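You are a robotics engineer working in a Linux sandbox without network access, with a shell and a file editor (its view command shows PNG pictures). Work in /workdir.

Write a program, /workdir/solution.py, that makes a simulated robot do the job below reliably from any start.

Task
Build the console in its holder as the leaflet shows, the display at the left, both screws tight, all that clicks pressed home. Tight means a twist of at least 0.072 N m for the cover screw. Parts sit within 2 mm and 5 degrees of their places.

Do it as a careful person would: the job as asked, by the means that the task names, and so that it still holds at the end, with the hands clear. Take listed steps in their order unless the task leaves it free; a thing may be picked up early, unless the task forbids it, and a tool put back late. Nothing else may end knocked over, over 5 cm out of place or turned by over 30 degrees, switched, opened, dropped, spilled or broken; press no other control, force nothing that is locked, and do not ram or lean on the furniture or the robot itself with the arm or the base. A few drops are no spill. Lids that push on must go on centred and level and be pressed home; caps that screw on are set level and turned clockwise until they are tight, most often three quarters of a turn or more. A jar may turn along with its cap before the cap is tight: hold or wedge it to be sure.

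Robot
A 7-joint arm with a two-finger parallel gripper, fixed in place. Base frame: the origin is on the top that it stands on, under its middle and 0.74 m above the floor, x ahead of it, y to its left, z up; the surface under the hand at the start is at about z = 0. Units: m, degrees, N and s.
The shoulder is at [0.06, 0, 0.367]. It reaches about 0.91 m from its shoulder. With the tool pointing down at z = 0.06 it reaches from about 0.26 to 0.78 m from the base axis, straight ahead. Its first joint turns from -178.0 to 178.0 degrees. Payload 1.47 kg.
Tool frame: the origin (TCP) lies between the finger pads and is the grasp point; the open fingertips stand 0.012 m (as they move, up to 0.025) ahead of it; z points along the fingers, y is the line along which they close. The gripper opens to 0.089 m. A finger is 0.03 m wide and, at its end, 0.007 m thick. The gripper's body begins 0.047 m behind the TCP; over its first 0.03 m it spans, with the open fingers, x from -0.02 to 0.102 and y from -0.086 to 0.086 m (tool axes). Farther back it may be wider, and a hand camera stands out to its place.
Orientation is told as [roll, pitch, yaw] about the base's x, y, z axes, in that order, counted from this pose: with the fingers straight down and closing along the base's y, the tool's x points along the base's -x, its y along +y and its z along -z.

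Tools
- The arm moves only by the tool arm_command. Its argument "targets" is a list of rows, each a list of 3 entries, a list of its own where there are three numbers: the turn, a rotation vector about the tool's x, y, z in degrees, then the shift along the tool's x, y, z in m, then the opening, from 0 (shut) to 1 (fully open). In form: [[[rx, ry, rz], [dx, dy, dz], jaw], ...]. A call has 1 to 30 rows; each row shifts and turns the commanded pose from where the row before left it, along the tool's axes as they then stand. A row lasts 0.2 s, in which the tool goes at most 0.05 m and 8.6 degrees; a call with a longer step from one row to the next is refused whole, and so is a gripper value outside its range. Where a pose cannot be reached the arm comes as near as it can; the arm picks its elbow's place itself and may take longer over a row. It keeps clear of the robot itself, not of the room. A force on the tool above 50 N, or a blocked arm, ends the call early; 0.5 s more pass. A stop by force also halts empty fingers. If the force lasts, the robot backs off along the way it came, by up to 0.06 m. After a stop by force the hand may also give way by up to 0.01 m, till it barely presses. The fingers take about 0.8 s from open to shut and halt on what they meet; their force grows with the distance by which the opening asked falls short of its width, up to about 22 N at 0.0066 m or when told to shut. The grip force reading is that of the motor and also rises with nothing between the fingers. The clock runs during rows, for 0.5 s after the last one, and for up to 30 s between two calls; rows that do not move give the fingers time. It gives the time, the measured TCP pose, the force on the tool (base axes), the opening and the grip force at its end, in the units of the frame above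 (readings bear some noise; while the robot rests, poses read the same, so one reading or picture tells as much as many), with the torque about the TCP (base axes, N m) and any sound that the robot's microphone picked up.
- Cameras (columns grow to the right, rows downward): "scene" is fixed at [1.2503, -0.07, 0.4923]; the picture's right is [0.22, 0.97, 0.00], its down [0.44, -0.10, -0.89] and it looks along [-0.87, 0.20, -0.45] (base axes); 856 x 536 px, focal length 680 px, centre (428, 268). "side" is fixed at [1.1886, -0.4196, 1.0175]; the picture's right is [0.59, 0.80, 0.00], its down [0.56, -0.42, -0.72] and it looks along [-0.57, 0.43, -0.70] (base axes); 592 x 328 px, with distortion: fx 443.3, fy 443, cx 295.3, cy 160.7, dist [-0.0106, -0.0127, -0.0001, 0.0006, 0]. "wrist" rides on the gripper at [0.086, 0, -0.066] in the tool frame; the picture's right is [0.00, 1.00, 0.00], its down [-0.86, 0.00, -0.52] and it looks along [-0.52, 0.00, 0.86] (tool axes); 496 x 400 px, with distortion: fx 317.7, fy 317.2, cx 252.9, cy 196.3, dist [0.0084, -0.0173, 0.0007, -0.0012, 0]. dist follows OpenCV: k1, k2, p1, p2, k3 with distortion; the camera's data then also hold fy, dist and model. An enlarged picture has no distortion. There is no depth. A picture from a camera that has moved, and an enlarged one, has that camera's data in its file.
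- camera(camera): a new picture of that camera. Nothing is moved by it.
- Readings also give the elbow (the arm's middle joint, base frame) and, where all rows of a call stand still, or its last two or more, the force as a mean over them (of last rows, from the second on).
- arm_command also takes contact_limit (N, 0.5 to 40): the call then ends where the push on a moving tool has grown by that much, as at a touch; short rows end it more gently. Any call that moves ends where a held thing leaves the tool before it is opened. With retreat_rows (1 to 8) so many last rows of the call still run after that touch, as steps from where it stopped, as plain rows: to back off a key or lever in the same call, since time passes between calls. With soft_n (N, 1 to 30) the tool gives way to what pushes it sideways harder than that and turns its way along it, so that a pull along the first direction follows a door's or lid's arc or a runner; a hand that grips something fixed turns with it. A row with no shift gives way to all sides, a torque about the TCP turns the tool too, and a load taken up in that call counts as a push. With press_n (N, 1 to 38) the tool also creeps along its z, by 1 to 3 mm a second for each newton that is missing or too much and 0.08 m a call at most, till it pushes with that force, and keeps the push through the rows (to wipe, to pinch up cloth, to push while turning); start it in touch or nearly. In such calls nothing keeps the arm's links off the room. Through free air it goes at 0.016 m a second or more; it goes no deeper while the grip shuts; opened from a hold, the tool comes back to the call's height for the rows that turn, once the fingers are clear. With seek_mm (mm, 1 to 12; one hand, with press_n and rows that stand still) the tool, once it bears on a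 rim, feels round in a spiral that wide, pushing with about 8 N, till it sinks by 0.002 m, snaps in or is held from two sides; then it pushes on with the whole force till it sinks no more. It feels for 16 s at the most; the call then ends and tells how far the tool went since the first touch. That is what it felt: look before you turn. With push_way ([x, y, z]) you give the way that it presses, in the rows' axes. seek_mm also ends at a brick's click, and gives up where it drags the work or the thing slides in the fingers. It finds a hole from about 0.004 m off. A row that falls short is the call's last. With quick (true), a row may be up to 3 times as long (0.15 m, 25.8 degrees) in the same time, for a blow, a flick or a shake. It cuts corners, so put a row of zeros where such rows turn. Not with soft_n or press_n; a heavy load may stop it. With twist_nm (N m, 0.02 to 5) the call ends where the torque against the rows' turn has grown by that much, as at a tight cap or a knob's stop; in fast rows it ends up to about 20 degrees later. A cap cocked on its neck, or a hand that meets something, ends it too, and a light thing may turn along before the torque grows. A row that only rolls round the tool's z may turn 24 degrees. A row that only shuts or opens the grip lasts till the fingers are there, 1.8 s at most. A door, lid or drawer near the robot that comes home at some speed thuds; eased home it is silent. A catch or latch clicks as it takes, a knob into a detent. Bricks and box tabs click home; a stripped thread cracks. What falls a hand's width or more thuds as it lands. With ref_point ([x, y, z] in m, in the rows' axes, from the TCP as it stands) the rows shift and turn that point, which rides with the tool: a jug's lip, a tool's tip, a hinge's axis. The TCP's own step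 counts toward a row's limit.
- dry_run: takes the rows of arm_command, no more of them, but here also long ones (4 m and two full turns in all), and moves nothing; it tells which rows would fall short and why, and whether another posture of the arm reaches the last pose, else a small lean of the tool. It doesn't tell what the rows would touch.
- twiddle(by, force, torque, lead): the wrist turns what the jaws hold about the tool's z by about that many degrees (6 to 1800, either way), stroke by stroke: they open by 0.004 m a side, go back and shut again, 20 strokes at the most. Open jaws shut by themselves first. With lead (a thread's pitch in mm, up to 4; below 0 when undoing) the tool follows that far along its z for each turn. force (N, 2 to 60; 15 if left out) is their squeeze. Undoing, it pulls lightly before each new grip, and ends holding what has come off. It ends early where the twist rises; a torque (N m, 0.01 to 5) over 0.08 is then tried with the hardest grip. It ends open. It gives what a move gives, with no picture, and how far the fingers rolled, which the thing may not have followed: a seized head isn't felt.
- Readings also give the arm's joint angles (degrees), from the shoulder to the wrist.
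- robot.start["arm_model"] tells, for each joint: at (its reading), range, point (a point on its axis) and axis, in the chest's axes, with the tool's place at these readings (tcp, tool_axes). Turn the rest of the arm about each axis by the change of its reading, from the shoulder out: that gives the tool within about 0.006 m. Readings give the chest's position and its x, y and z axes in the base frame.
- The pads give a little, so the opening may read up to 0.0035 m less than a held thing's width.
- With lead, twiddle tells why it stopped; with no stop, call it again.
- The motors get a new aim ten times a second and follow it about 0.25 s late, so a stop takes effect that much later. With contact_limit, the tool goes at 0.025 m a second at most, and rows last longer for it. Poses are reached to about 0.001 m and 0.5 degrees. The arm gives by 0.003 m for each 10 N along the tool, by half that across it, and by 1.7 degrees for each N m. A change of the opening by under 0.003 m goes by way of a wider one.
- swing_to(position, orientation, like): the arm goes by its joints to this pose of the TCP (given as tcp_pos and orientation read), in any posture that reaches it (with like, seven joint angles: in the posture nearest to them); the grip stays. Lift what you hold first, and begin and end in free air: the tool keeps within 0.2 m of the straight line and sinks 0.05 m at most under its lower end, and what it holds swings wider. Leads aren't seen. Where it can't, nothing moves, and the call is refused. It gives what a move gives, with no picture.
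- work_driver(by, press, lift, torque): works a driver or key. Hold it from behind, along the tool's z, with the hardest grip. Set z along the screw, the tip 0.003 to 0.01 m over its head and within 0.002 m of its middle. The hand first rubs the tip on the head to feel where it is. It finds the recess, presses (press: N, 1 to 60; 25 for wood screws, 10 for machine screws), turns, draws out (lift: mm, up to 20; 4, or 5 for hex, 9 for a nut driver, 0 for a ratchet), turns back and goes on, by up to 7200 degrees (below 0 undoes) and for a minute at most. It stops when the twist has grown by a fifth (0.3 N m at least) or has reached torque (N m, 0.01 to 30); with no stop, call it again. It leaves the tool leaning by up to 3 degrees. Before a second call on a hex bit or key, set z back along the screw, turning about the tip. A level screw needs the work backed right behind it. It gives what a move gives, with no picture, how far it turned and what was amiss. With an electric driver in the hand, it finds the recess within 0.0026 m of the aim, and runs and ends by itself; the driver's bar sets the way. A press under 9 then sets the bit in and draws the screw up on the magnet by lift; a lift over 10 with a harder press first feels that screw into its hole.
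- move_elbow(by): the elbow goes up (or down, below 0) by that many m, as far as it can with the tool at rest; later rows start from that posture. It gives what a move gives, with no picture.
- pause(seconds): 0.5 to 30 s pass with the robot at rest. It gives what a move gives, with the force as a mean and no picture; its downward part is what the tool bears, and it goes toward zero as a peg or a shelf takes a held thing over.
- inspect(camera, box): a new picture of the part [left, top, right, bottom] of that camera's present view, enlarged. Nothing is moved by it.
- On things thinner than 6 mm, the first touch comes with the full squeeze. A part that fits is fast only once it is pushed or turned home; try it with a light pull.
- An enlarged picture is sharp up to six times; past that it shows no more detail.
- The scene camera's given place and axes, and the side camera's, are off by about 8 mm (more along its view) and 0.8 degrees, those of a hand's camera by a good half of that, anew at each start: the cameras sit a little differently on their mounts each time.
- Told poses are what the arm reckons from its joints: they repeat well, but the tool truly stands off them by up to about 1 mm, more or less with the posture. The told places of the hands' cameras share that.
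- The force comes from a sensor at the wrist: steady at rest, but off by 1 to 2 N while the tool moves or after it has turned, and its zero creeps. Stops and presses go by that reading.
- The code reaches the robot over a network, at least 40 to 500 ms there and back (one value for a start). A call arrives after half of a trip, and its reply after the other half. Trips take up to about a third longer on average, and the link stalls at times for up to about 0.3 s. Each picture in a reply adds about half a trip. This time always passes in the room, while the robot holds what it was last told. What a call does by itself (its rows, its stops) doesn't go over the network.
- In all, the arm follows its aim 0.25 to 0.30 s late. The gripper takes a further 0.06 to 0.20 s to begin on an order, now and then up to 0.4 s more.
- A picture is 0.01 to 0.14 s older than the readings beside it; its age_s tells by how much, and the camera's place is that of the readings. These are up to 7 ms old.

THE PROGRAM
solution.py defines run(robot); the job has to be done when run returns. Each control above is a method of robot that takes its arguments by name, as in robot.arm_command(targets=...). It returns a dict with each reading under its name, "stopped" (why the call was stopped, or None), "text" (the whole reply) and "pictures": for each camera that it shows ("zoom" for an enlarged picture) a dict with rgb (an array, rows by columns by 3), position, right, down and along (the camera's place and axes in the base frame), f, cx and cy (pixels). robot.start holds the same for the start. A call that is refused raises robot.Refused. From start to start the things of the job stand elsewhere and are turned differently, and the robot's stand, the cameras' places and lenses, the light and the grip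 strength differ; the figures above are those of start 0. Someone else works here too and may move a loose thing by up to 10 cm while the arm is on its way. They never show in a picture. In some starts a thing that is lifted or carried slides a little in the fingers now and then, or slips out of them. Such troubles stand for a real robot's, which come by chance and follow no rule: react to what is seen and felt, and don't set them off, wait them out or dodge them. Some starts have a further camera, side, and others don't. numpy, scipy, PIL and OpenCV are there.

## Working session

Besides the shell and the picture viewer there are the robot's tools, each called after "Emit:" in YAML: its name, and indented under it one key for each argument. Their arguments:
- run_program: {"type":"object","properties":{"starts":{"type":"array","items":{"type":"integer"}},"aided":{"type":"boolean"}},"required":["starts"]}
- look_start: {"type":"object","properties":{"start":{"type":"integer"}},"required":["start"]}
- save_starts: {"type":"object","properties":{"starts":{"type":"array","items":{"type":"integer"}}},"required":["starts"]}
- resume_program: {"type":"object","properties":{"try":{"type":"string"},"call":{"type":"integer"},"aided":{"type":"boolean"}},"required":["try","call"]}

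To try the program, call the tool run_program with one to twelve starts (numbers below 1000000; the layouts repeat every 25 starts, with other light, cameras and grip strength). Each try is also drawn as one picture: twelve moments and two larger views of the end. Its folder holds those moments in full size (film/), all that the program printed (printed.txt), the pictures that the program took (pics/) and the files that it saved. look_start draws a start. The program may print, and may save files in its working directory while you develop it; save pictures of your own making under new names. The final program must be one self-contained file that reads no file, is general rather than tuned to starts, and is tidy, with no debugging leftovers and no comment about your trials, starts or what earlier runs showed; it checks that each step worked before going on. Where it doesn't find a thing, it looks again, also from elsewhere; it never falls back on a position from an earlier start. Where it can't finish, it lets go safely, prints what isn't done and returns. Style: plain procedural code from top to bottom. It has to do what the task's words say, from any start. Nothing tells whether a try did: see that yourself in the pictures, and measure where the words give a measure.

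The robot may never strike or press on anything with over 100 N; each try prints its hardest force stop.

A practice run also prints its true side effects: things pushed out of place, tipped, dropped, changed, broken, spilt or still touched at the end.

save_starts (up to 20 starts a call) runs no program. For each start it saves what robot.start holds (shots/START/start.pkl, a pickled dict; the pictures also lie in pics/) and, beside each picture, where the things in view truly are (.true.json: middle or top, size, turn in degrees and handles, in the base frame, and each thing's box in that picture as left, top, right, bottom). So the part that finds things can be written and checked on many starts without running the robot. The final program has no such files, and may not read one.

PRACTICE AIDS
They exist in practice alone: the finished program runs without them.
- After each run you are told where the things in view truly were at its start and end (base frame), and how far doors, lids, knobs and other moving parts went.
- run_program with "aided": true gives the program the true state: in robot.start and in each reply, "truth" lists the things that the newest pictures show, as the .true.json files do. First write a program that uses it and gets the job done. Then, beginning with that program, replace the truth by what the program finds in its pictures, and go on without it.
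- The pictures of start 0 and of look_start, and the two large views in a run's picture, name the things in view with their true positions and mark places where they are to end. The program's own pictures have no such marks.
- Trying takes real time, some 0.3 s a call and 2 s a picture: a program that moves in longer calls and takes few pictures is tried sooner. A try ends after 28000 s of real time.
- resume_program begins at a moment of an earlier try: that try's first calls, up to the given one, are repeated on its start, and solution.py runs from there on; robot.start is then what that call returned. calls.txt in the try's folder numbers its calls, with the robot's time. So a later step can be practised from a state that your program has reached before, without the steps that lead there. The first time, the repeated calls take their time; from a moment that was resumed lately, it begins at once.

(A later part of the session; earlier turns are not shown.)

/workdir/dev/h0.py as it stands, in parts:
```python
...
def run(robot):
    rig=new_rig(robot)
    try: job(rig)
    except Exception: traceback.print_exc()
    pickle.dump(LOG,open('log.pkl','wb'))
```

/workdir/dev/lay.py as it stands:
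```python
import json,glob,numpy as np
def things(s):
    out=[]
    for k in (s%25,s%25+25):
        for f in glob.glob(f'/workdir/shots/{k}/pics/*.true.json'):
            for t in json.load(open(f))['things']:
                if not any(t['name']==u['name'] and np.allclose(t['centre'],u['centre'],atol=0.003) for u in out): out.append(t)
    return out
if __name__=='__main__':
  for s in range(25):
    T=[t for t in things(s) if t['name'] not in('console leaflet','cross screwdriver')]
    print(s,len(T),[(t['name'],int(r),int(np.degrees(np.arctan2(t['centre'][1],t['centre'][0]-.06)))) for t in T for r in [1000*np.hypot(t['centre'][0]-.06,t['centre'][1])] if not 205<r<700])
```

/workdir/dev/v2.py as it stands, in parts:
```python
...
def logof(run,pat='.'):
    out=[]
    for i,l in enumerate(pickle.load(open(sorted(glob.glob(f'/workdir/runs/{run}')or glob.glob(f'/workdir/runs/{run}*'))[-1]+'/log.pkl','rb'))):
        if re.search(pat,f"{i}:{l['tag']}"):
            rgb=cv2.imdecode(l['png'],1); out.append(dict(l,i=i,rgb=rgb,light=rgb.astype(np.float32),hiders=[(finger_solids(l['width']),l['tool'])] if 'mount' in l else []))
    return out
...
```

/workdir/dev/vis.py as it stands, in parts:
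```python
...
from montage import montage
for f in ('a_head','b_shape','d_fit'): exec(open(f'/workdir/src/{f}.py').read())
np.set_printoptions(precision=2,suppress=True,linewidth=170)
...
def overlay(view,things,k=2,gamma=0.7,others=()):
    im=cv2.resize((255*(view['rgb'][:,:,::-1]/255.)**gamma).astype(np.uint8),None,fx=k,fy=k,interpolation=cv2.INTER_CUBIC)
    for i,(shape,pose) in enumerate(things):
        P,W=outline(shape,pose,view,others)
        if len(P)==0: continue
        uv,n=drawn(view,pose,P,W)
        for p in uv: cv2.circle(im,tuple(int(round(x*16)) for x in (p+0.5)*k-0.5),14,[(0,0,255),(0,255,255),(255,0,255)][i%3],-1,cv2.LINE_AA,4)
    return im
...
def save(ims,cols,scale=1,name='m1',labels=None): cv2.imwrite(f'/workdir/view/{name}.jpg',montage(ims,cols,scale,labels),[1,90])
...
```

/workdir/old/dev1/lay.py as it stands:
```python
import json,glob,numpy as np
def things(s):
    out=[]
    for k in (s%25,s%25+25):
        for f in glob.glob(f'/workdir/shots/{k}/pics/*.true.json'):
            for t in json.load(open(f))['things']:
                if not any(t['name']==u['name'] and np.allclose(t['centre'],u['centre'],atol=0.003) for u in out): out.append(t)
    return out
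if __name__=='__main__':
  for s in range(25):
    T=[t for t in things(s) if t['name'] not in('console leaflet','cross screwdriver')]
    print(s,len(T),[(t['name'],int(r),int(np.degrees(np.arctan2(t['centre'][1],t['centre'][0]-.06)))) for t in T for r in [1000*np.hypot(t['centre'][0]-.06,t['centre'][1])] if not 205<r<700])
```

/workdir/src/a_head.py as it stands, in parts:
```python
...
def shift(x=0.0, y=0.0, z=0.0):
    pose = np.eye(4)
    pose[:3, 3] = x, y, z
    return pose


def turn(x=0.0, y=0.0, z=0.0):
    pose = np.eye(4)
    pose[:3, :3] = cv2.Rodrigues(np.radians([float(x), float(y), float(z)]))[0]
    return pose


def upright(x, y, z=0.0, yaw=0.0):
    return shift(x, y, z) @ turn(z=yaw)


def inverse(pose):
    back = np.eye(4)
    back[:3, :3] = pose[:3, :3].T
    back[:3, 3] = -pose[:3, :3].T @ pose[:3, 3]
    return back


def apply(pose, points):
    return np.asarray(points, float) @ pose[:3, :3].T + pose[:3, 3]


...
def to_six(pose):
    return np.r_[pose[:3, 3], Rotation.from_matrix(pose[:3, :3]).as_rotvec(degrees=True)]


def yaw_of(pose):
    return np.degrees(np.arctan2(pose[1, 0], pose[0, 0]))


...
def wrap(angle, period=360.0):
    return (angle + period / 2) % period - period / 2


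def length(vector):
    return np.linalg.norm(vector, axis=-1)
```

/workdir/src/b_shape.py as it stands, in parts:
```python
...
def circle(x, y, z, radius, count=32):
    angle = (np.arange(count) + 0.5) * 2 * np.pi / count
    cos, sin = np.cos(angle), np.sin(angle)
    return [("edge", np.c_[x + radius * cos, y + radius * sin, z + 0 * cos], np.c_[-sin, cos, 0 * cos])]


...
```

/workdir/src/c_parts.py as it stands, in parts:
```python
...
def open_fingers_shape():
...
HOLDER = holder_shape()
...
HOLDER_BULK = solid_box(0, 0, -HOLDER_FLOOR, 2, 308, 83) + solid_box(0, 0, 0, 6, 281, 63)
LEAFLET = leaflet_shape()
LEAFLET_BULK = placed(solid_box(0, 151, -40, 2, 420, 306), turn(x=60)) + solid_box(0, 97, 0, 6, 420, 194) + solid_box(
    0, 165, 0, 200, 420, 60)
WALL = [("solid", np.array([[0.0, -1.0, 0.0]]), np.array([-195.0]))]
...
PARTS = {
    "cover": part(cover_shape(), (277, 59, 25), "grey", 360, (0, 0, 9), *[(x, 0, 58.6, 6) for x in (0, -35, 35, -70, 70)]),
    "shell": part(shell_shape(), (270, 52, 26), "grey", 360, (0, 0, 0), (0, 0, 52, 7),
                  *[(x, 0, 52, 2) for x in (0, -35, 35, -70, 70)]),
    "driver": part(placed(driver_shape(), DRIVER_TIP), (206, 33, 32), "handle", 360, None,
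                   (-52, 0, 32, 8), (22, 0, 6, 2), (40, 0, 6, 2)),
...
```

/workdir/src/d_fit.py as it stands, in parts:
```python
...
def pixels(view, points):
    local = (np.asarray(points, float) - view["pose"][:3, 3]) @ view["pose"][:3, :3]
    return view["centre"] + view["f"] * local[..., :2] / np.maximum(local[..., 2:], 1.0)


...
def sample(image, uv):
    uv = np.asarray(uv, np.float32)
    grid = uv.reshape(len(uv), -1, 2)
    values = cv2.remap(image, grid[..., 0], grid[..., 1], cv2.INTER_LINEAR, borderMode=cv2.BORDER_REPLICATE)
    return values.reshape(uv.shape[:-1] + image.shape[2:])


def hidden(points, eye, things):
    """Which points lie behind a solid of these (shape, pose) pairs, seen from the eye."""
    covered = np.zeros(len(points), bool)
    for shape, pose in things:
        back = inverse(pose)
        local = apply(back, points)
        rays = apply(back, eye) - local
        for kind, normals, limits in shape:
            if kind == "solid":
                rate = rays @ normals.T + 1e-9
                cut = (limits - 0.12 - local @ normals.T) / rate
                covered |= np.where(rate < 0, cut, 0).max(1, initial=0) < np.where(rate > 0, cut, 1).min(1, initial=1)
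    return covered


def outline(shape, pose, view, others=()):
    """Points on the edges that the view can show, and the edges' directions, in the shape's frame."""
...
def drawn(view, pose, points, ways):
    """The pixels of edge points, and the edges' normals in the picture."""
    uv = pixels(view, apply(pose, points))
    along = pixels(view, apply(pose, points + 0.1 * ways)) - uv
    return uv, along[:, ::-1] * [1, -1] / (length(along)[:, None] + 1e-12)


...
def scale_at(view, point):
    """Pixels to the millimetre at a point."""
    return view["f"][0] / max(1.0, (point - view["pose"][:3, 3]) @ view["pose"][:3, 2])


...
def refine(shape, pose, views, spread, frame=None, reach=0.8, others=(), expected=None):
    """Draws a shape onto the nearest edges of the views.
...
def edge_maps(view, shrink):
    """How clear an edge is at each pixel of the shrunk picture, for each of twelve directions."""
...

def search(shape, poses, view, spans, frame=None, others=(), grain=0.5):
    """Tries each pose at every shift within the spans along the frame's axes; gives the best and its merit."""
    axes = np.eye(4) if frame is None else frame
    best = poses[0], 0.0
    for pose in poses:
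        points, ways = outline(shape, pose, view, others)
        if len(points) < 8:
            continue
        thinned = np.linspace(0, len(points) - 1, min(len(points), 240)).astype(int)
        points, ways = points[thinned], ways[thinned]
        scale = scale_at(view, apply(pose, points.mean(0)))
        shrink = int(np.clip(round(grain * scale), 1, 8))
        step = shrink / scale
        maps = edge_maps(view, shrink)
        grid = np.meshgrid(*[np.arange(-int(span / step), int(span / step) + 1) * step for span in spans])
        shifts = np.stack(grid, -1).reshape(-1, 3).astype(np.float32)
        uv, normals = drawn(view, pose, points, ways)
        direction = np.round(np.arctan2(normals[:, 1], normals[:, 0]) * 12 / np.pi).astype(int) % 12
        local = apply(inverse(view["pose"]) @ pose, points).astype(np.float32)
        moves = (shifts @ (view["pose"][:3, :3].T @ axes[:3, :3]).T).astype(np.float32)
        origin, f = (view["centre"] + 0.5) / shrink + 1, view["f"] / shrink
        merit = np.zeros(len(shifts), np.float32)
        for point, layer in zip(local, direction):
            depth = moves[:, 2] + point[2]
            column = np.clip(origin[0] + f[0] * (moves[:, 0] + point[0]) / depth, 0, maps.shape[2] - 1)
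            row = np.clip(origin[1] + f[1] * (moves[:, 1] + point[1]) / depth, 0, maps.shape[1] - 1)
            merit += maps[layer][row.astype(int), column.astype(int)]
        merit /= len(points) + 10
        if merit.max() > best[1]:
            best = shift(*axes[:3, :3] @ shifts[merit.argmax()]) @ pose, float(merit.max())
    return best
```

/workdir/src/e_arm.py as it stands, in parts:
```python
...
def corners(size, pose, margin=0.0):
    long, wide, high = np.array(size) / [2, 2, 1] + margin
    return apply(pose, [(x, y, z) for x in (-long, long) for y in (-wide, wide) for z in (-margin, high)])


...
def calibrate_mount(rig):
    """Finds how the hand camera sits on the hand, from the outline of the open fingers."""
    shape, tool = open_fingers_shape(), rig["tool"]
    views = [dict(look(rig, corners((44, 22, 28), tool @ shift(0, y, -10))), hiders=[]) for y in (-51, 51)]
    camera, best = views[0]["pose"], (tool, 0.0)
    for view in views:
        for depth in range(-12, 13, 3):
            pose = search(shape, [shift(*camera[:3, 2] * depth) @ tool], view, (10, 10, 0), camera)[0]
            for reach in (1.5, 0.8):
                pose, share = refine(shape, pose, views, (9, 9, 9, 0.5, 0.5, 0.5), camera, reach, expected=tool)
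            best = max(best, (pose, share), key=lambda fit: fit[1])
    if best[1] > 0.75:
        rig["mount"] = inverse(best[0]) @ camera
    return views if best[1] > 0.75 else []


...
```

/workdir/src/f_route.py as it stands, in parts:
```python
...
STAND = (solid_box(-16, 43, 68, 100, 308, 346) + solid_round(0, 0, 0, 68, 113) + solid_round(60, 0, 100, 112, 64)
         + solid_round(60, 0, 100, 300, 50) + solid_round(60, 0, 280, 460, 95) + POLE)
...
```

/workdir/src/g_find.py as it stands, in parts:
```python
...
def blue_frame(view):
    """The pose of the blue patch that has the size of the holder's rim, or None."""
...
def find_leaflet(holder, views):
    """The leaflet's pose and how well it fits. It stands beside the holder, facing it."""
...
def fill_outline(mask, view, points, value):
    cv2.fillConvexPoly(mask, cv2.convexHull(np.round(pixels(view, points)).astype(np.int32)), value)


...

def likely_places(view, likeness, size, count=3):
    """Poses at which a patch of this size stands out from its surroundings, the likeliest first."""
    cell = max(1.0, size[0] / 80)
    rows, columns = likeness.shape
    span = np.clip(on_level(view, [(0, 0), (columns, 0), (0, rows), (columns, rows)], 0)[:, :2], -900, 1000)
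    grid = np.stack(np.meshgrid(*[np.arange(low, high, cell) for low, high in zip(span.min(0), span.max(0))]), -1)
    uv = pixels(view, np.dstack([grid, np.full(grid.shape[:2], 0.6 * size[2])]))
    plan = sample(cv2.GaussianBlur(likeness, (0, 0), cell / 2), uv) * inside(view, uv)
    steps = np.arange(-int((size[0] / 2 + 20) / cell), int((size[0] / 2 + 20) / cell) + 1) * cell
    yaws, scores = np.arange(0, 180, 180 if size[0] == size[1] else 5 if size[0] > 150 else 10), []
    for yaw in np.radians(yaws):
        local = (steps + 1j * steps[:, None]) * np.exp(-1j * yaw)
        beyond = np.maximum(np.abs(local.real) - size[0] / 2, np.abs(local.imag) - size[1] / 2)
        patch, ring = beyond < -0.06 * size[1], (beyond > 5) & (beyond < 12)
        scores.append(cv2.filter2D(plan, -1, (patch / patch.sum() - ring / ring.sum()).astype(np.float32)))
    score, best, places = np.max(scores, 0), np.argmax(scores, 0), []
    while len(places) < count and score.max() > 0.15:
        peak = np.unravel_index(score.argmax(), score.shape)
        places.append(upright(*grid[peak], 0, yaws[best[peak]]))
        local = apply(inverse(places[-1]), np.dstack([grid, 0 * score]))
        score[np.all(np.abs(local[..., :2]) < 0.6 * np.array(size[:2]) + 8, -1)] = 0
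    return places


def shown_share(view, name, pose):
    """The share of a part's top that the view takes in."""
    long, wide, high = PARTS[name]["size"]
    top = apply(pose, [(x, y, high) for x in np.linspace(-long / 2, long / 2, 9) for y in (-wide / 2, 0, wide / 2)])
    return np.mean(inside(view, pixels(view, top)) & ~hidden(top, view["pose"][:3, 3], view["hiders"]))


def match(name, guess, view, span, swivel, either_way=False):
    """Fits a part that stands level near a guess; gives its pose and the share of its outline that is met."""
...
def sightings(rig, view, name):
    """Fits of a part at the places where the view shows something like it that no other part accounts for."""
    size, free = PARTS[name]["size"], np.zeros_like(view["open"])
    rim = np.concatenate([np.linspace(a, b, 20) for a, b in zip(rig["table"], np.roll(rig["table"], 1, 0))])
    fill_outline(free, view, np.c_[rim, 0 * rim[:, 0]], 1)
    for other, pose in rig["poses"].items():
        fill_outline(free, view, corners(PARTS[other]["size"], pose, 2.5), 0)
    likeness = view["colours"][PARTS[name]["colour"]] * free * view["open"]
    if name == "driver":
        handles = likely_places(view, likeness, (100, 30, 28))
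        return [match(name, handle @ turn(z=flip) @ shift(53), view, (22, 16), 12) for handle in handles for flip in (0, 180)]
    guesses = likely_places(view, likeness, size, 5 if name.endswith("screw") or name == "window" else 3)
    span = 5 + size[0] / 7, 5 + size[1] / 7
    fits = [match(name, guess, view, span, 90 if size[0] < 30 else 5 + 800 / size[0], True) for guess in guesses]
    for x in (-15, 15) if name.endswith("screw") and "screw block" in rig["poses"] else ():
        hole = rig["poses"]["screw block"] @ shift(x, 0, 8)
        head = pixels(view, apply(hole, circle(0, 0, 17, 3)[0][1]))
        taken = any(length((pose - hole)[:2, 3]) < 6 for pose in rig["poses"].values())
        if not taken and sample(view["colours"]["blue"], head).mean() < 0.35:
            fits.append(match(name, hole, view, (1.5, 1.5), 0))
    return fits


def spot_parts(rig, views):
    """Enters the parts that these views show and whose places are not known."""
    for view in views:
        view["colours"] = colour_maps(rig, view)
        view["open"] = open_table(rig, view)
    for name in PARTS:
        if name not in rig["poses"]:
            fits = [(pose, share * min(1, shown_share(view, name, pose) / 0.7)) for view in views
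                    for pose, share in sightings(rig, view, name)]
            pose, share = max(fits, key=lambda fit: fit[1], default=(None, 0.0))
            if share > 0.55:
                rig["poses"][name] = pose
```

```bash
cd /workdir; sed -i 's/for x in (-15, 15) if name/for x in (-17, 17) if name/' src/g_find.py
cat > dev/d1.py <<'E'
"""offline detection test on logged panoramas"""
import sys; A=sys.argv[1:]; sys.argv=['x']
exec(open('/workdir/dev/v2.py').read())
from lay import things
N={'console shell':'shell','console cover':'cover','display window':'window','speed knob':'knob','cross screwdriver':'driver','cover screw':'screw'}
def truth(s): return [(N.get(t['name'],t['name']),upright(1000*t['centre'][0],1000*t['centre'][1],1000*t['foot_top_z'][0],t['yaw'])) for t in things(s)]
def err(T,name,P):
    c=[(length((Q-P)[:3,3]),wrap(yaw_of(Q)-yaw_of(P),PARTS[name]['period']) if PARTS[name]['period'] else 0) for n,Q in T if name.endswith(n)]
    return min(c) if c else (0,0)
_s=sightings; REC={}
def sightings(rig,view,name):
    f=_s(rig,view,name); REC.setdefault(name,[]).extend((sh*min(1,shown_share(view,name,P)/.7),P) for P,sh in f); return f
def test(run,pic=False):
    s=int(run.split('start')[1]); V=logof(run,'pan'); T=truth(s); t0=time.process_time()
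    for v in V: v['hiders'].append((STAND,np.eye(4)))
    H=blue_frame(V[0]); H,sh=refine(HOLDER,H,V[:1],(5,5,.5,.01,.01,2),reach=2.5); L,sl=find_leaflet(H,V[:3])
    if H[:3,0]@L[:3,0]<0: H=H@turn(z=180)
    rig=dict(holder=H,poses={},table=np.zeros((0,2)),fixtures={'leaflet':(LEAFLET_BULK,L),'wall':(WALL,L),'holder':(HOLDER_BULK,H)})
    out=[]
    for vs in [V[:3]]+[[v] for v in V[3:]]:
        REC.clear(); had=set(rig['poses']); spot_parts(rig,vs)
        for n in PARTS:
            if n in had: continue
            R=[(sh,err(T,n,P)) for sh,P in REC.get(n,[])]; good=max([sh for sh,e in R if e[0]<5 and abs(e[1])<12],default=0); bad=max([sh for sh,e in R if not(e[0]<5 and abs(e[1])<12)],default=0)
            flag='' if n in rig['poses'] and good>bad else '!WRONG' if n in rig['poses'] else '?'
            out.append(f"{n[:5]}{flag} {good*100:.0f}/{bad*100:.0f}")
        out.append('|')
    print(s,'%.0fs'%(time.process_time()-t0),' '.join(out))
    if pic: save([overlay(v,[(PARTS[n]['shape'],P) for n,P in rig['poses'].items()]+[(LEAFLET,L)],1,1)//(2-v['open'][...,None]) for v in V[:4]],2,.7)
    return rig,V
if __name__=='__main__':
    for r in A: test(r.split('/')[-1],len(A)==1)
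E
ls -d runs/026* | xargs -P2 -n4 python dev/d1.py; python dev/v2.py 026_start10 '^[0-9]:$' 6 .6 1
```

```text
22 64s cover 93/45 shell 94/63 drive 91/0 screw 97/0 displ 98/73 key b 97/47 safet 82/68 red b 95/0 yello 91/0 green 95/0 knob 93/51 beepe 88/0 left  89/44 right 83/44 windo 97/56 | | |
34 59s cover 98/71 shell 86/69 drive 88/47 screw 100/0 displ 99/72 key b 95/36 safet 91/63 red b 94/0 yello 93/0 green 97/0 knob 90/37 beepe 96/0 left  74/56 right 70/56 windo 86/65 | | |
4 63s cover 97/57 shell 94/42 drive!WRONG 0/85 screw 90/0 displ 94/69 key b 94/33 safet 99/57 red b 88/0 yello 92/0 green 95/0 knob 93/36 beepe 87/37 left  82/46 right 77/50 windo 98/40 | | |
5 64s cover 87/51 shell 81/48 drive 79/0 screw 96/0 displ 96/61 key b 95/41 safet 70/61 red b 92/0 yello 85/0 green 96/0 knob 78/39 beepe 100/55 left  81/48 right 72/48 windo 95/37 | | |
0 60s cover 82/51 shell 86/36 drive 74/0 screw 100/0 displ 80/61 key b 94/36 safet 73/55 red b 85/0 yello 79/16 green 90/0 knob 82/39 beepe 89/0 left  68/37 right 65/38 windo 64/59 | | |
10 72s cover? 49/54 shell!WRONG 43/58 drive 76/0 screw 97/0 displ!WRONG 0/69 key b!WRONG 0/76 safet 83/79 red b!WRONG 84/90 yello!WRONG 0/86 green!WRONG 0/87 knob 78/69 beepe!WRONG 0/97 left !WRONG 0/74 right!WRONG 0/70 windo? 0/53 | cover? 0/52 windo? 0/54 | cover? 0/21 windo!WRONG 0/70 |
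12 58s cover 98/44 shell 96/47 drive 89/0 screw 100/0 displ 99/75 key b 66/48 safet 82/69 red b 92/0 yello 96/0 green 97/0 knob 86/43 beepe 93/0 left  91/48 right 91/48 windo 100/54 | | |
15 66s cover 92/53 shell 96/46 drive 93/51 screw 97/0 displ 99/72 key b 97/47 safet 86/65 red b 95/0 yello 92/0 green 94/0 knob 90/43 beepe 93/0 left  81/62 right 78/62 windo 98/55 | | |
6
```

View /workdir/view/m1.jpg

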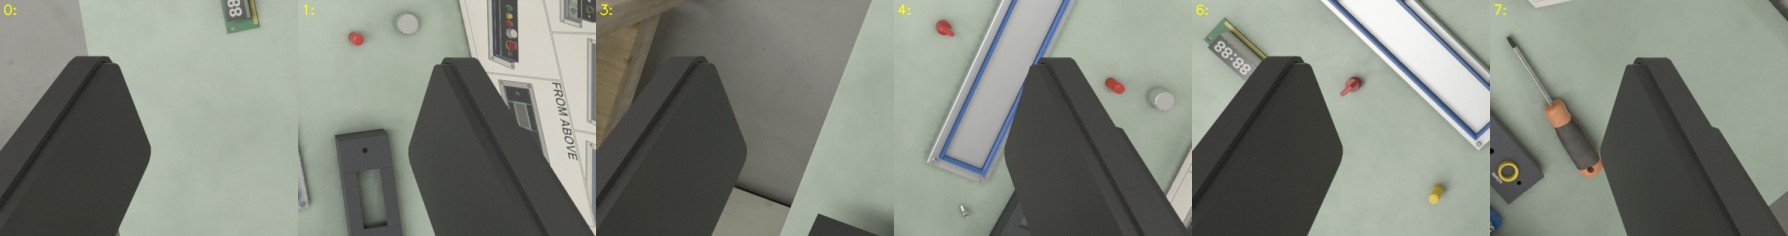

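```bash
cd /workdir; python - <<'E'
import sys; sys.argv=['x']; __name__='t'
exec(open('dev/d1.py').read())
shape=open_fingers_shape()
for run in sorted(glob.glob('runs/02[56]*')):
    views=[dict(v,hiders=[]) for v in logof(run[5:],'^[01]:')]; tool=views[0]['tool']; camera=views[0]['pose']; best=(tool,0)
    for view in views:
        for depth in range(-21,22,3):
            pose = search(shape, [shift(*camera[:3, 2] * depth) @ tool], view, (14, 14, 0), camera)[0]
            for reach in (1.5, 0.8): pose, share = refine(shape, pose, views, (9, 9, 9, 1,1,1), camera, reach, expected=tool)
            best = max(best, (pose, share), key=lambda fit: fit[1])
    print(run,'%.2f'%best[1],to_six(inverse(camera)@tool@inverse(best[0])@camera),views[0]['width'])
    if run.endswith('t10'): ims=[overlay(v,[(shape,best[0])],1) for v in views]
import cProfile,pstats
pr=cProfile.Profile(); pr.enable(); rig,V=test('026_start4'); pr.disable(); pstats.Stats(pr).sort_stats('tottime').print_stats(7)
print(to_six(rig['poses']['driver']))
ims.append(overlay(V[3],[(PARTS['driver']['shape'],rig['poses']['driver'])],1)[450:1000,400:1000]); save(ims,3)
E
```

```text
runs/025_start0 0.99 [ 5.06  4.98  5.4  -0.22 -0.16 -0.05] 88.8
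runs/025_start1 0.99 [ 1.11 -2.48 -8.46  0.32  0.25  0.4 ] 88.9
runs/025_start2 1.00 [ 2.61  0.18  3.31 -0.12  0.3  -0.32] 88.8
runs/025_start4 0.99 [ 0.39 -1.21 -1.69  0.07  0.1  -0.67] 88.8
runs/026_start0 0.98 [ 5.05  4.99  5.4  -0.21 -0.15 -0.05] 88.8
runs/026_start10 0.99 [ 6.55  0.21 15.68 -0.22 -0.17 -0.16] 88.9
runs/026_start12 1.00 [ 1.43  1.01  0.62  0.41  0.01 -0.46] 88.8
runs/026_start15 0.99 [ 3.73  1.63 -0.01 -0.28  0.48  0.08] 88.8
runs/026_start22 1.00 [ 0.38  7.62 -3.32 -0.18 -0.38  0.33] 88.8
runs/026_start34 1.00 [ 4.36 -3.22  7.62  0.08  0.26 -0.08] 88.8
runs/026_start4 1.00 [ 0.39 -1.21 -1.71  0.07  0.12 -0.67] 88.8
runs/026_start5 1.00 [ 5.49 -1.33 -0.49  0.07  0.17 -0.09] 88.8
4 68s cover 97/57 shell 94/42 drive!WRONG 0/85 screw 90/0 displ 94/69 key b 94/33 safet 99/57 red b 88/0 yello 92/0 green 95/0 knob 93/36 beepe 87/37 left  82/46 right 77/50 windo 98/40 | | |
         14185771 function calls (14185752 primitive calls) in 67.014 seconds

   Ordered by: internal time
   List reduced from 378 to 7 due to restriction <7>

   ncalls  tottime  percall  cumtime  percall filename:lineno(function)
      173   18.414    0.106   38.628    0.223 <string>:177(search)
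   187173   10.799    0.000   10.799    0.000 {method 'reduce' of 'numpy.ufunc' objects}
      510   10.302    0.020   10.302    0.020 {filter2D}
     3909    3.695    0.001    9.828    0.003 <string>:44(hidden)
    23188    1.877    0.000    1.882    0.000 <string>:19(pixels)
  1480831    1.873    0.000    1.873    0.000 {method 'astype' of 'numpy.ndarray' objects}


[ 194.77 -138.5     0.     -0.     -0.    -40.27]
```

View /workdir/view/m1.jpg

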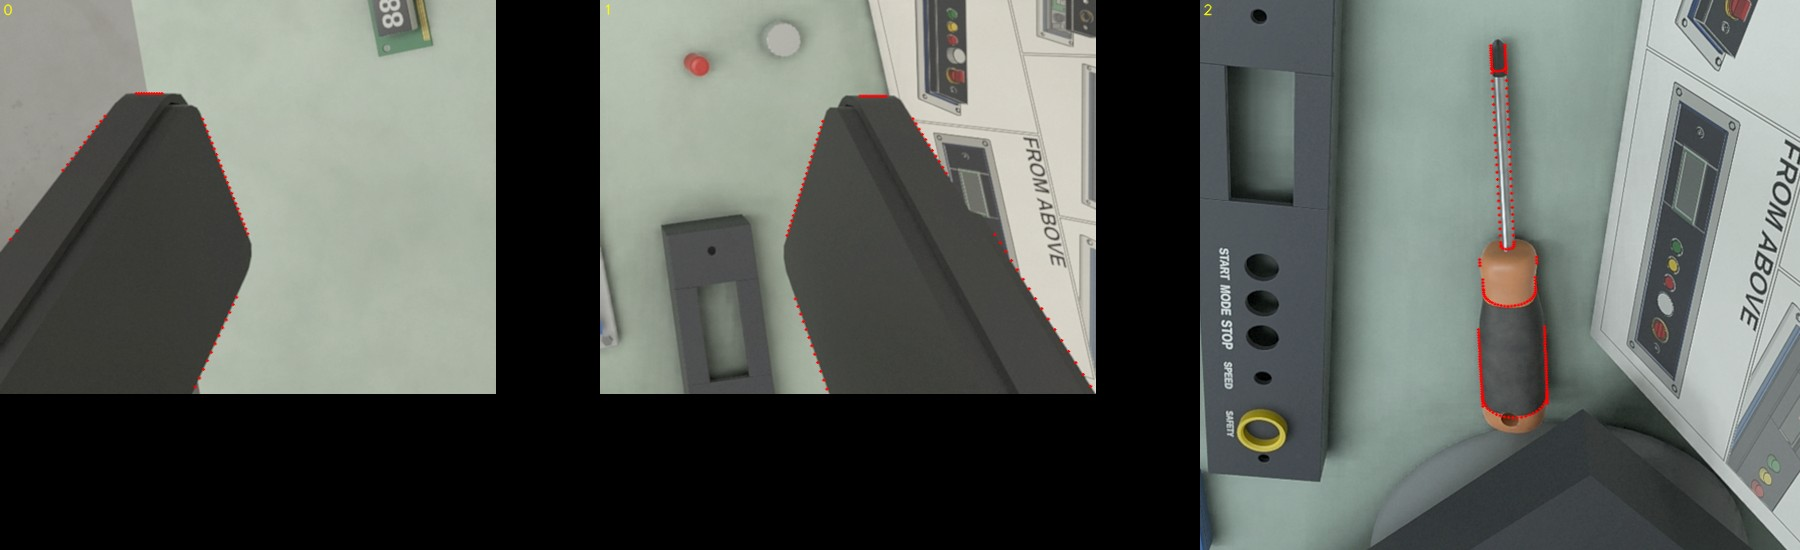

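```bash
cd /workdir; cat > dev/ed.py <<'E'
def sub(f,a,b,n=1):
    p=f'/workdir/src/{f}.py' if '/' not in f else f'/workdir/{f}'; s=open(p).read()
    assert s.count(a)>=1,(f,a); assert n==0 or s.count(a)==n,(f,a,s.count(a)); open(p,'w').write(s.replace(a,b))
def redef(f,name,text):
    import re
    p=f'/workdir/src/{f}.py' if '/' not in f else f'/workdir/{f}'; s=open(p).read()
    m=re.search(rf'^def {name}\(.*?(?=^\S|\Z)',s.replace(f'def {name}(',f'def {name}(',1),re.S|re.M)
    i=s.index(f'def {name}('); m=re.search(r'^\S',s[i+4:].split('\n',1)[1],re.M); j=len(s) if m is None else i+4+len(s[i+4:].split('\n',1)[0])+1+m.start()
    open(p,'w').write(s[:i]+(text.strip('\n')+'\n\n\n' if text.strip() else '')+s[j:])
E
python - <<'E'
exec(open('/workdir/dev/ed.py').read())
sub('e_arm','range(-12, 13, 3)','range(-27, 28, 3)'); sub('e_arm','(10, 10, 0), camera)','(16, 16, 0), camera)'); sub('e_arm','(9, 9, 9, 0.5, 0.5, 0.5)','(9, 9, 9, 0.7, 0.7, 0.7)')
sub('c_parts','(206, 33, 32)','(214, 33, 32)')
redef('d_fit','search','''
def search(shape, poses, view, spans, frame=None, others=(), grain=0.5):
    """Tries each pose at every shift within the spans along the frame's axes; gives the best and its merit."""
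    axes = np.eye(4) if frame is None else frame
    best, outlined = (poses[0], 0.0), None
    for pose in poses:
        if outlined is None or np.abs(pose - outlined)[:3, :3].max() > 0.15:
            outlined, (points, ways) = pose, outline(shape, pose, view, others)
            thinned = np.linspace(0, len(points) - 1, min(len(points), 200)).astype(int)
            points, ways = points[thinned], ways[thinned]
        if len(points) < 8:
            continue
        scale = scale_at(view, apply(pose, points.mean(0)))
        shrink = int(np.clip(round(grain * scale), 1, 12))
        maps, step = edge_maps(view, shrink), shrink / scale
        grid = np.meshgrid(*[np.arange(-int(span / step), int(span / step) + 1) * step for span in spans])
        shifts = np.stack(grid, -1).reshape(-1, 3)
        normals = drawn(view, pose, points, ways)[1]
        index = np.round(np.arctan2(normals[:, 1:], normals[:, :1]) * 12 / np.pi).astype(np.int32) % 12
        local = apply(inverse(view["pose"]) @ pose, points).T.astype(np.float32)[:, :, None]
        moves = (view["pose"][:3, :3].T @ axes[:3, :3] @ shifts.T).astype(np.float32)
        nearness = 1 / (local[2] + moves[2])
        for axis, limit in ((1, maps.shape[1]), (0, maps.shape[2])):
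            place = (local[axis] + moves[axis]) * nearness * float(view["f"][axis] / shrink)
            place += float((view["centre"][axis] + 0.5) / shrink + 1)
            index = index * limit + place.clip(0, limit - 1).astype(np.int32)
        merit = maps.take(index).sum(0) / (len(points) + 10)
        if merit.max() > best[1]:
            best = shift(*axes[:3, :3] @ shifts[merit.argmax()]) @ pose, float(merit.max())
    return best
''')
redef('d_fit','hidden','''
def hidden(points, eye, things):
    """Which points lie behind a solid of these (shape, pose) pairs, seen from the eye."""
    covered = np.zeros(len(points), bool)
    for shape, pose in things:
        back = inverse(pose)
        local = apply(back, points)
        rays = apply(back, eye) - local
        for kind, normals, limits in shape:
            if kind == "solid":
                rate = normals @ rays.T + 1e-9
                cut = (limits[:, None] - 0.12 - normals @ local.T) / rate
                covered |= np.where(rate < 0, cut, 0).max(0, initial=0) < np.where(rate > 0, cut, 1).min(0, initial=1)
    return covered
''')
sub('g_find','cell = max(1.0, size[0] / 80)','cell = max(1.0, size[1] / 13)')
sub('g_find','''the likeliest first."""''','''each with its score."""''')
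sub('g_find','''        places.append(upright(*grid[peak], 0, yaws[best[peak]]))
        local = apply(inverse(places[-1]), np.dstack([grid, 0 * score]))
        score[np.all(np.abs(local[..., :2]) < 0.6 * np.array(size[:2]) + 8, -1)] = 0
''','''        places.append((score[peak], upright(*grid[peak], 0, yaws[best[peak]])))
        taken = cv2.boxPoints(((float(peak[1]), float(peak[0])), (1.2 * np.array(size[:2]) + 16) / cell, float(yaws[best[peak]])))
        cv2.fillConvexPoly(score, np.round(taken).astype(np.int32), 0)
''')
sub('g_find','def likely_places(view, likeness, size, count=3):','def likely_places(view, likeness, size):')
sub('g_find','len(places) < count and','len(places) < 5 and')
redef('g_find','sightings','''
def unaccounted(rig, view):
    """A mask of where the view shows the table and none of the known things."""
    mask = np.zeros_like(view["open"])
    rim = np.concatenate([np.linspace(a, b, 20) for a, b in zip(rig["table"], np.roll(rig["table"], 1, 0))])
    fill_outline(mask, view, np.c_[rim, 0 * rim[:, 0]], 1)
    for name, pose in rig["poses"].items():
        fill_outline(mask, view, corners(PARTS[name]["size"], pose, 2.5), 0)
    return mask * view["open"]


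def sightings(rig, views, name):
    """Fits of a part at the places where the views show something like it."""
    size, places, fits = PARTS[name]["size"], [], []
    for view in views:
        likeness = view["colours"][PARTS[name]["colour"]] * unaccounted(rig, view)
        places += [(*place, view) for place in likely_places(view, likeness, (100, 30, 28) if name == "driver" else size)]
    for _, guess, view in sorted(places, key=lambda place: -place[0])[:5 if size[0] > 100 else 8]:
        if name == "driver":
            fits += [(view, *match(name, guess @ turn(z=flip) @ shift(53), view, (22, 16), 12)) for flip in (0, 180)]
        else:
            swivel = 90 if size[0] < 30 else 3 + 800 / size[0]
            fits.append((view, *match(name, guess, view, 5 + np.array(size[:2]) / 7, swivel, either_way=True)))
    for x in (-17, 17) if name.endswith("screw") and "screw block" in rig["poses"] else ():
        hole = rig["poses"]["screw block"] @ shift(x, 0, 8)
        for view in views if all(length((pose - hole)[:2, 3]) > 6 for pose in rig["poses"].values()) else ():
            if sample(view["colours"]["blue"], pixels(view, apply(hole, circle(0, 0, 17, 3)[0][1]))).mean() < 0.35:
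                fits.append((view, *match(name, hole, view, (2.5, 2.5), 0)))
    return [(pose, share * min(1, shown_share(view, name, pose) / 0.7)) for view, pose, share in fits]
''')
sub('g_find','''            fits = [(pose, share * min(1, shown_share(view, name, pose) / 0.7)) for view in views
                    for pose, share in sightings(rig, view, name)]
            pose, share = max(fits, key''','''            pose, share = max(sightings(rig, views, name), key''')
sub('dev/d1.py','(sh*min(1,shown_share(view,name,P)/.7),P)','(sh,P)'); sub('dev/d1.py','e[0]<5','e[0]<7',2)
E
ls -d runs/026* | grep -v t10 | xargs -P2 -n4 python dev/d1.py
```

```text
34 17s cover 98/55 shell 89/33 drive 88/46 screw 100/0 displ 99/72 key b 95/33 safet 94/62 red b 94/0 yello 93/0 green 97/0 knob 91/36 beepe 96/0 left  74/55 right 70/55 windo 89/66 | | |
4 17s cover 97/59 shell 94/28 drive 85/50 screw 91/0 displ 95/69 key b 94/34 safet 99/50 red b 88/0 yello 92/0 green 95/0 knob 93/35 beepe 87/37 left  82/43 right 77/43 windo 98/27 | | |
5 17s cover 87/51 shell 81/48 drive 79/0 screw 96/0 displ 96/61 key b 95/30 safet 70/61 red b 92/0 yello 85/0 green 96/0 knob 78/39 beepe 100/55 left  81/48 right 72/48 windo 95/39 | | |
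0 17s cover 82/51 shell 86/48 drive 75/0 screw 100/0 displ 80/61 key b 94/36 safet 75/50 red b 85/0 yello 80/0 green 90/0 knob 82/41 beepe 89/0 left  68/37 right 65/38 windo 64/53 | | |
12 16s cover 98/42 shell 96/33 drive 89/0 screw 100/0 displ 99/73 key b!WRONG 0/66 safet 81/72 red b 91/0 yello 96/0 green 97/60 knob 86/44 beepe 93/0 left  91/43 right 91/63 windo 100/52 | | |
15 17s cover 92/53 shell 94/42 drive 92/57 screw 97/0 displ 99/73 key b 97/43 safet 85/59 red b 95/0 yello 92/0 green 94/0 knob 90/43 beepe 93/0 left  81/46 right 78/46 windo 98/39 | | |
22 16s cover 93/47 shell 94/58 drive 91/0 screw 97/0 displ 98/73 key b 97/32 safet 80/68 red b 95/0 yello 91/0 green 95/0 knob 93/49 beepe 88/0 left  89/38 right 83/44 windo 97/56 | | |
```

```bash
cd /workdir; grep -h "tip \[" runs/019_start12/printed.txt | cut -c1-150; grep -h -E "hover|grasp|check|target" runs/011_start12/printed.txt | tr -s ' ' | cut -c1-130 | head -52; grep -v "^tip" runs/022_start12/printed.txt | tr -s ' ' | head -14
```

```text
first tip [ 74.21  -2.78 159.07] grip [-4.04 -0.25 13.82] world z 54.9 share 0.94
five tip [ 16.85  -1.89 175.08] grip [-2.33  0.2  11.21] world z 1.3 share 0.79
zero tip [ -1.77  -0.31 177.61] grip [-3.2  -0.03 12.62] world z -0.5 share 0.82
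zero tip [ -1.61  -0.3  176.01] grip [-0.26  0.01 10.99] world z 0.5 share 0.84
upright tip [ -3.45  -1.25 186.43] grip [-2.18  0.11 13.04] world z 73.9 share 0.39
 grasp [-0.73 0. -1.15 -0.18 -0.13 -0.18] 0.95
 hover [ 0. -0.01 0.02 -0.03 -0.01 0.02] 0.97 free [ 0.07 -0.02 0.28 -0.05 -0.01 0.02] 0.98
 check [-0.46 -0.61 -0.32 -0. -0.01 0.12] 0.98
 grasp [-0.12 0.11 -1.93 -0.02 0.1 -0.04] 0.91
 hover [-0.02 -0.04 -0. 0.03 0.21 0.07] 0.98 free [-0.08 -0.05 -0.09 0.02 0.26 0.07] 0.97
 target [-0.03 -0.07 0. -0. -0.01 0.02] 0.95
 check [-68.45 -0.23 5.83 0. -0. 0.09] 0.97
 grasp [-0.24 0.02 -2.84 0.18 -0.1 0.04] 0.84
 hover [ 0.04 -0.1 0. -0.14 -0.34 -0.04] 0.94 free [-0.18 -0.1 0.29 -0.15 -0.14 -0.04] 0.93
 target [ 0.54 -0.26 0. -0. 0. 0.02] 0.99
 check [36.04 -0.27 5.93 0. 0. 0.07] 0.89
 grasp [-0.43 0.08 -1.2 0.22 0.2 -0. ] 0.93
 hover [ 0. 0.06 -0. 0.21 0.1 -0. ] 0.91 free [-0.18 0.06 -0.22 0.22 0.06 -0. ] 0.92
 target [-0.67 -0.21 0. 0. 0. -0.05] 0.82
 check [101.75 0.02 3.29 0. 0. -0.05] 0.48
 grasp [ 0.28 0.04 -0.52 -0. -0.1 -0.1 ] 0.96
 hover [-0.12 -0.01 -0. 0.02 0.37 -0. ] 0.84 free [-0.59 -0. -0.54 0.02 0.19 -0. ] 0.88
 target [-1. 0.74 0. -0. 0. 0.12] 0.91
 check [-1.03 -0.1 14.13 0. 0. 0.2 ] 0.87
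 grasp [ 0.02 -0.35 -1.51 -0.1 -0. 0.1 ] 0.00
 hover [0. 0. 0. 0. 0. 0.] 0.00 free [0. 0. 0. 0. 0. 0.] 0.00
 target [-0.9 0.53 0. -0. 0. 0.22] 0.90
 check [20.4 0.4 23.61 0. 0. 0.3 ] 0.36
 grasp [ 0.14 0.01 -0.7 -0.12 0. -0. ] 0.97
 hover [-0.01 0. -0. 0. 0.08 -0. ] 0.87 free [-0.14 0. -0.16 -0.01 0.01 0. ] 0.86
 target [-0.9 0.56 0. -0. -0. 0.21] 0.89
 check [41.2 -0.14 15.54 -0. 0. 0.29] 0.96
 grasp [ 0.61 0.02 -1.01 0.4 -0.03 -0.12] 0.90
 hover [ 0.19 0.07 -0.01 0.05 -0.11 -0.07] 0.94 free [-0.09 0.06 -0.43 -0.03 -0.3 -0.07] 0.98
 check [-0.38 -0.56 8.76 0. -0.01 -0.06] 0.96
 grasp [ 0.3 -0.19 -0.73 -0.69 -0.1 -0. ] 0.96
 hover [-0.02 0. -0. -0.05 0.14 -0. ] 0.94 free [-0.53 0.01 -0.57 -0.07 0.01 -0. ] 0.96
 target [-0.1 -0.02 -0. -0. -0. -0.03] 0.98
 check [-124.53 0.2 19.81 0. -0.01 -0.09] 0.99
 grasp [-0.16 -0.17 -0.17 -0.56 0.2 -0.1 ] 0.96
 hover [-0.05 -0.05 -0. -0.13 0.2 -0. ] 0.95 free [-0.42 -0.05 -0.36 -0.14 0.16 -0. ] 0.93
 target [-0.34 -0.06 0. -0. 0. -0.04] 0.75
 check [123.21 -0.57 19.74 0. -0.01 -0.1 ] 0.55
 grasp [ 0.01 -0.11 -2.94 0.03 0.1 -0.08] 0.79
 hover [ 0.14 0.02 -0. 0.01 0.2 -0.03] 0.73 free [ 0.8 0.12 0.81 -0.11 -0.47 0.17] 0.88
 target [-0.18 0.13 0. 0. -0. -0. ] 0.91
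 check [-67.66 -0.16 25.18 0. -0.02 0.46] 0.82
 grasp [-0.85 0.09 -1.92 -0.06 0.2 -0.1 ] 0.77
 hover [ 0.13 -0.01 0. 0.06 -0.43 0. ] 0.73 free [ 0.2 -0.02 0.04 0.09 -0.59 0. ] 0.72
 target [-0.44 0.23 0. -0. -0. 0. ] 0.67
 check [67.23 -0.38 29.6 0. -0.01 -0.06] 0.68
 grasp [ 0.45 -0.32 -0.31 0.21 -0. -0.04] 0.85
 hover [ 0.06 0. 0. 0.04 -0.15 0.14] 0.85 free [-1.32 0.1 -2.06 0.1 -1.33 0.1 ] 0.80
 target [ 0.82 0.04 0. -0. 0. -0.03] 0.94
 check [100.92 -0.4 29.95 0. -0.01 -0.06] 0.82
first tip [ -1.06 -0.26 174.49] grip [ 0.33 -0. 9.5 ] world z 85.7 share 0.84
 touch 436.8 [-1.03 0.77 -2.24] [-0.76 0.55 1.45] [-0.01, 0.0, 0.0] stopped in r
 turn -52 440.6 [ 0.64 0.81 -2.54] [-0.66 1.45 7.55] [0.03, 0.02, -0.01] None
 turn 118 445.0 [ 0.28 0.68 -2.94] [-0.46 0.65 8.35] [0.13, 0.01, 0.0] None
 touch 456.0 [-0.99 0.08 0.46] [-0.33 0.34 0.8 ] [-0.02, -0.02, 0.0] stopped in r
 turn -130 458.4 [ 1.21 -0.63 -2.14] [ 0.27 0.34 -0.8 ] [0.05, -0.1, -0.01] stopped in r
 creep -129.8 459.6 [ 1.47 -0.76 -2.64] [-0.3 0.63 5.45] [0.02, -0.02, 0.0] None
 creep -128.0 460.9 [ 1.37 -0.65 -2.64] [-0.47 0.5 6.19] [0.01, 0.01, 0.01] None
 creep -126.2 462.1 [ 1.49 -0.53 -2.64] [-0.74 0.31 6.3 ] [-0.03, 0.06, 0.0] None
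 creep -124.1 463.4 [ 1.34 -0.62 -2.64] [0.01 0.68 5.86] [0.05, -0.08, 0.01] None
 creep -122.1 464.7 [ 1.16 -0.8 -2.64] [0.07 0.64 5.9 ] [0.08, -0.03, 0.01] None
 creep -120.0 465.9 [ 1.19 -0.97 -2.73] [-0.1 0.7 5.78] [0.07, -0.05, 0.01] None
 creep -118.2 467.2 [ 0.97 -0.76 -2.74] [-0.98 0.18 6.48] [-0.04, 0.11, 0.0] None
after tip [ 1.24 0.63 176.1 ] grip [-0.65 -0.04 11.11] world z 63.0 share 0.80
```

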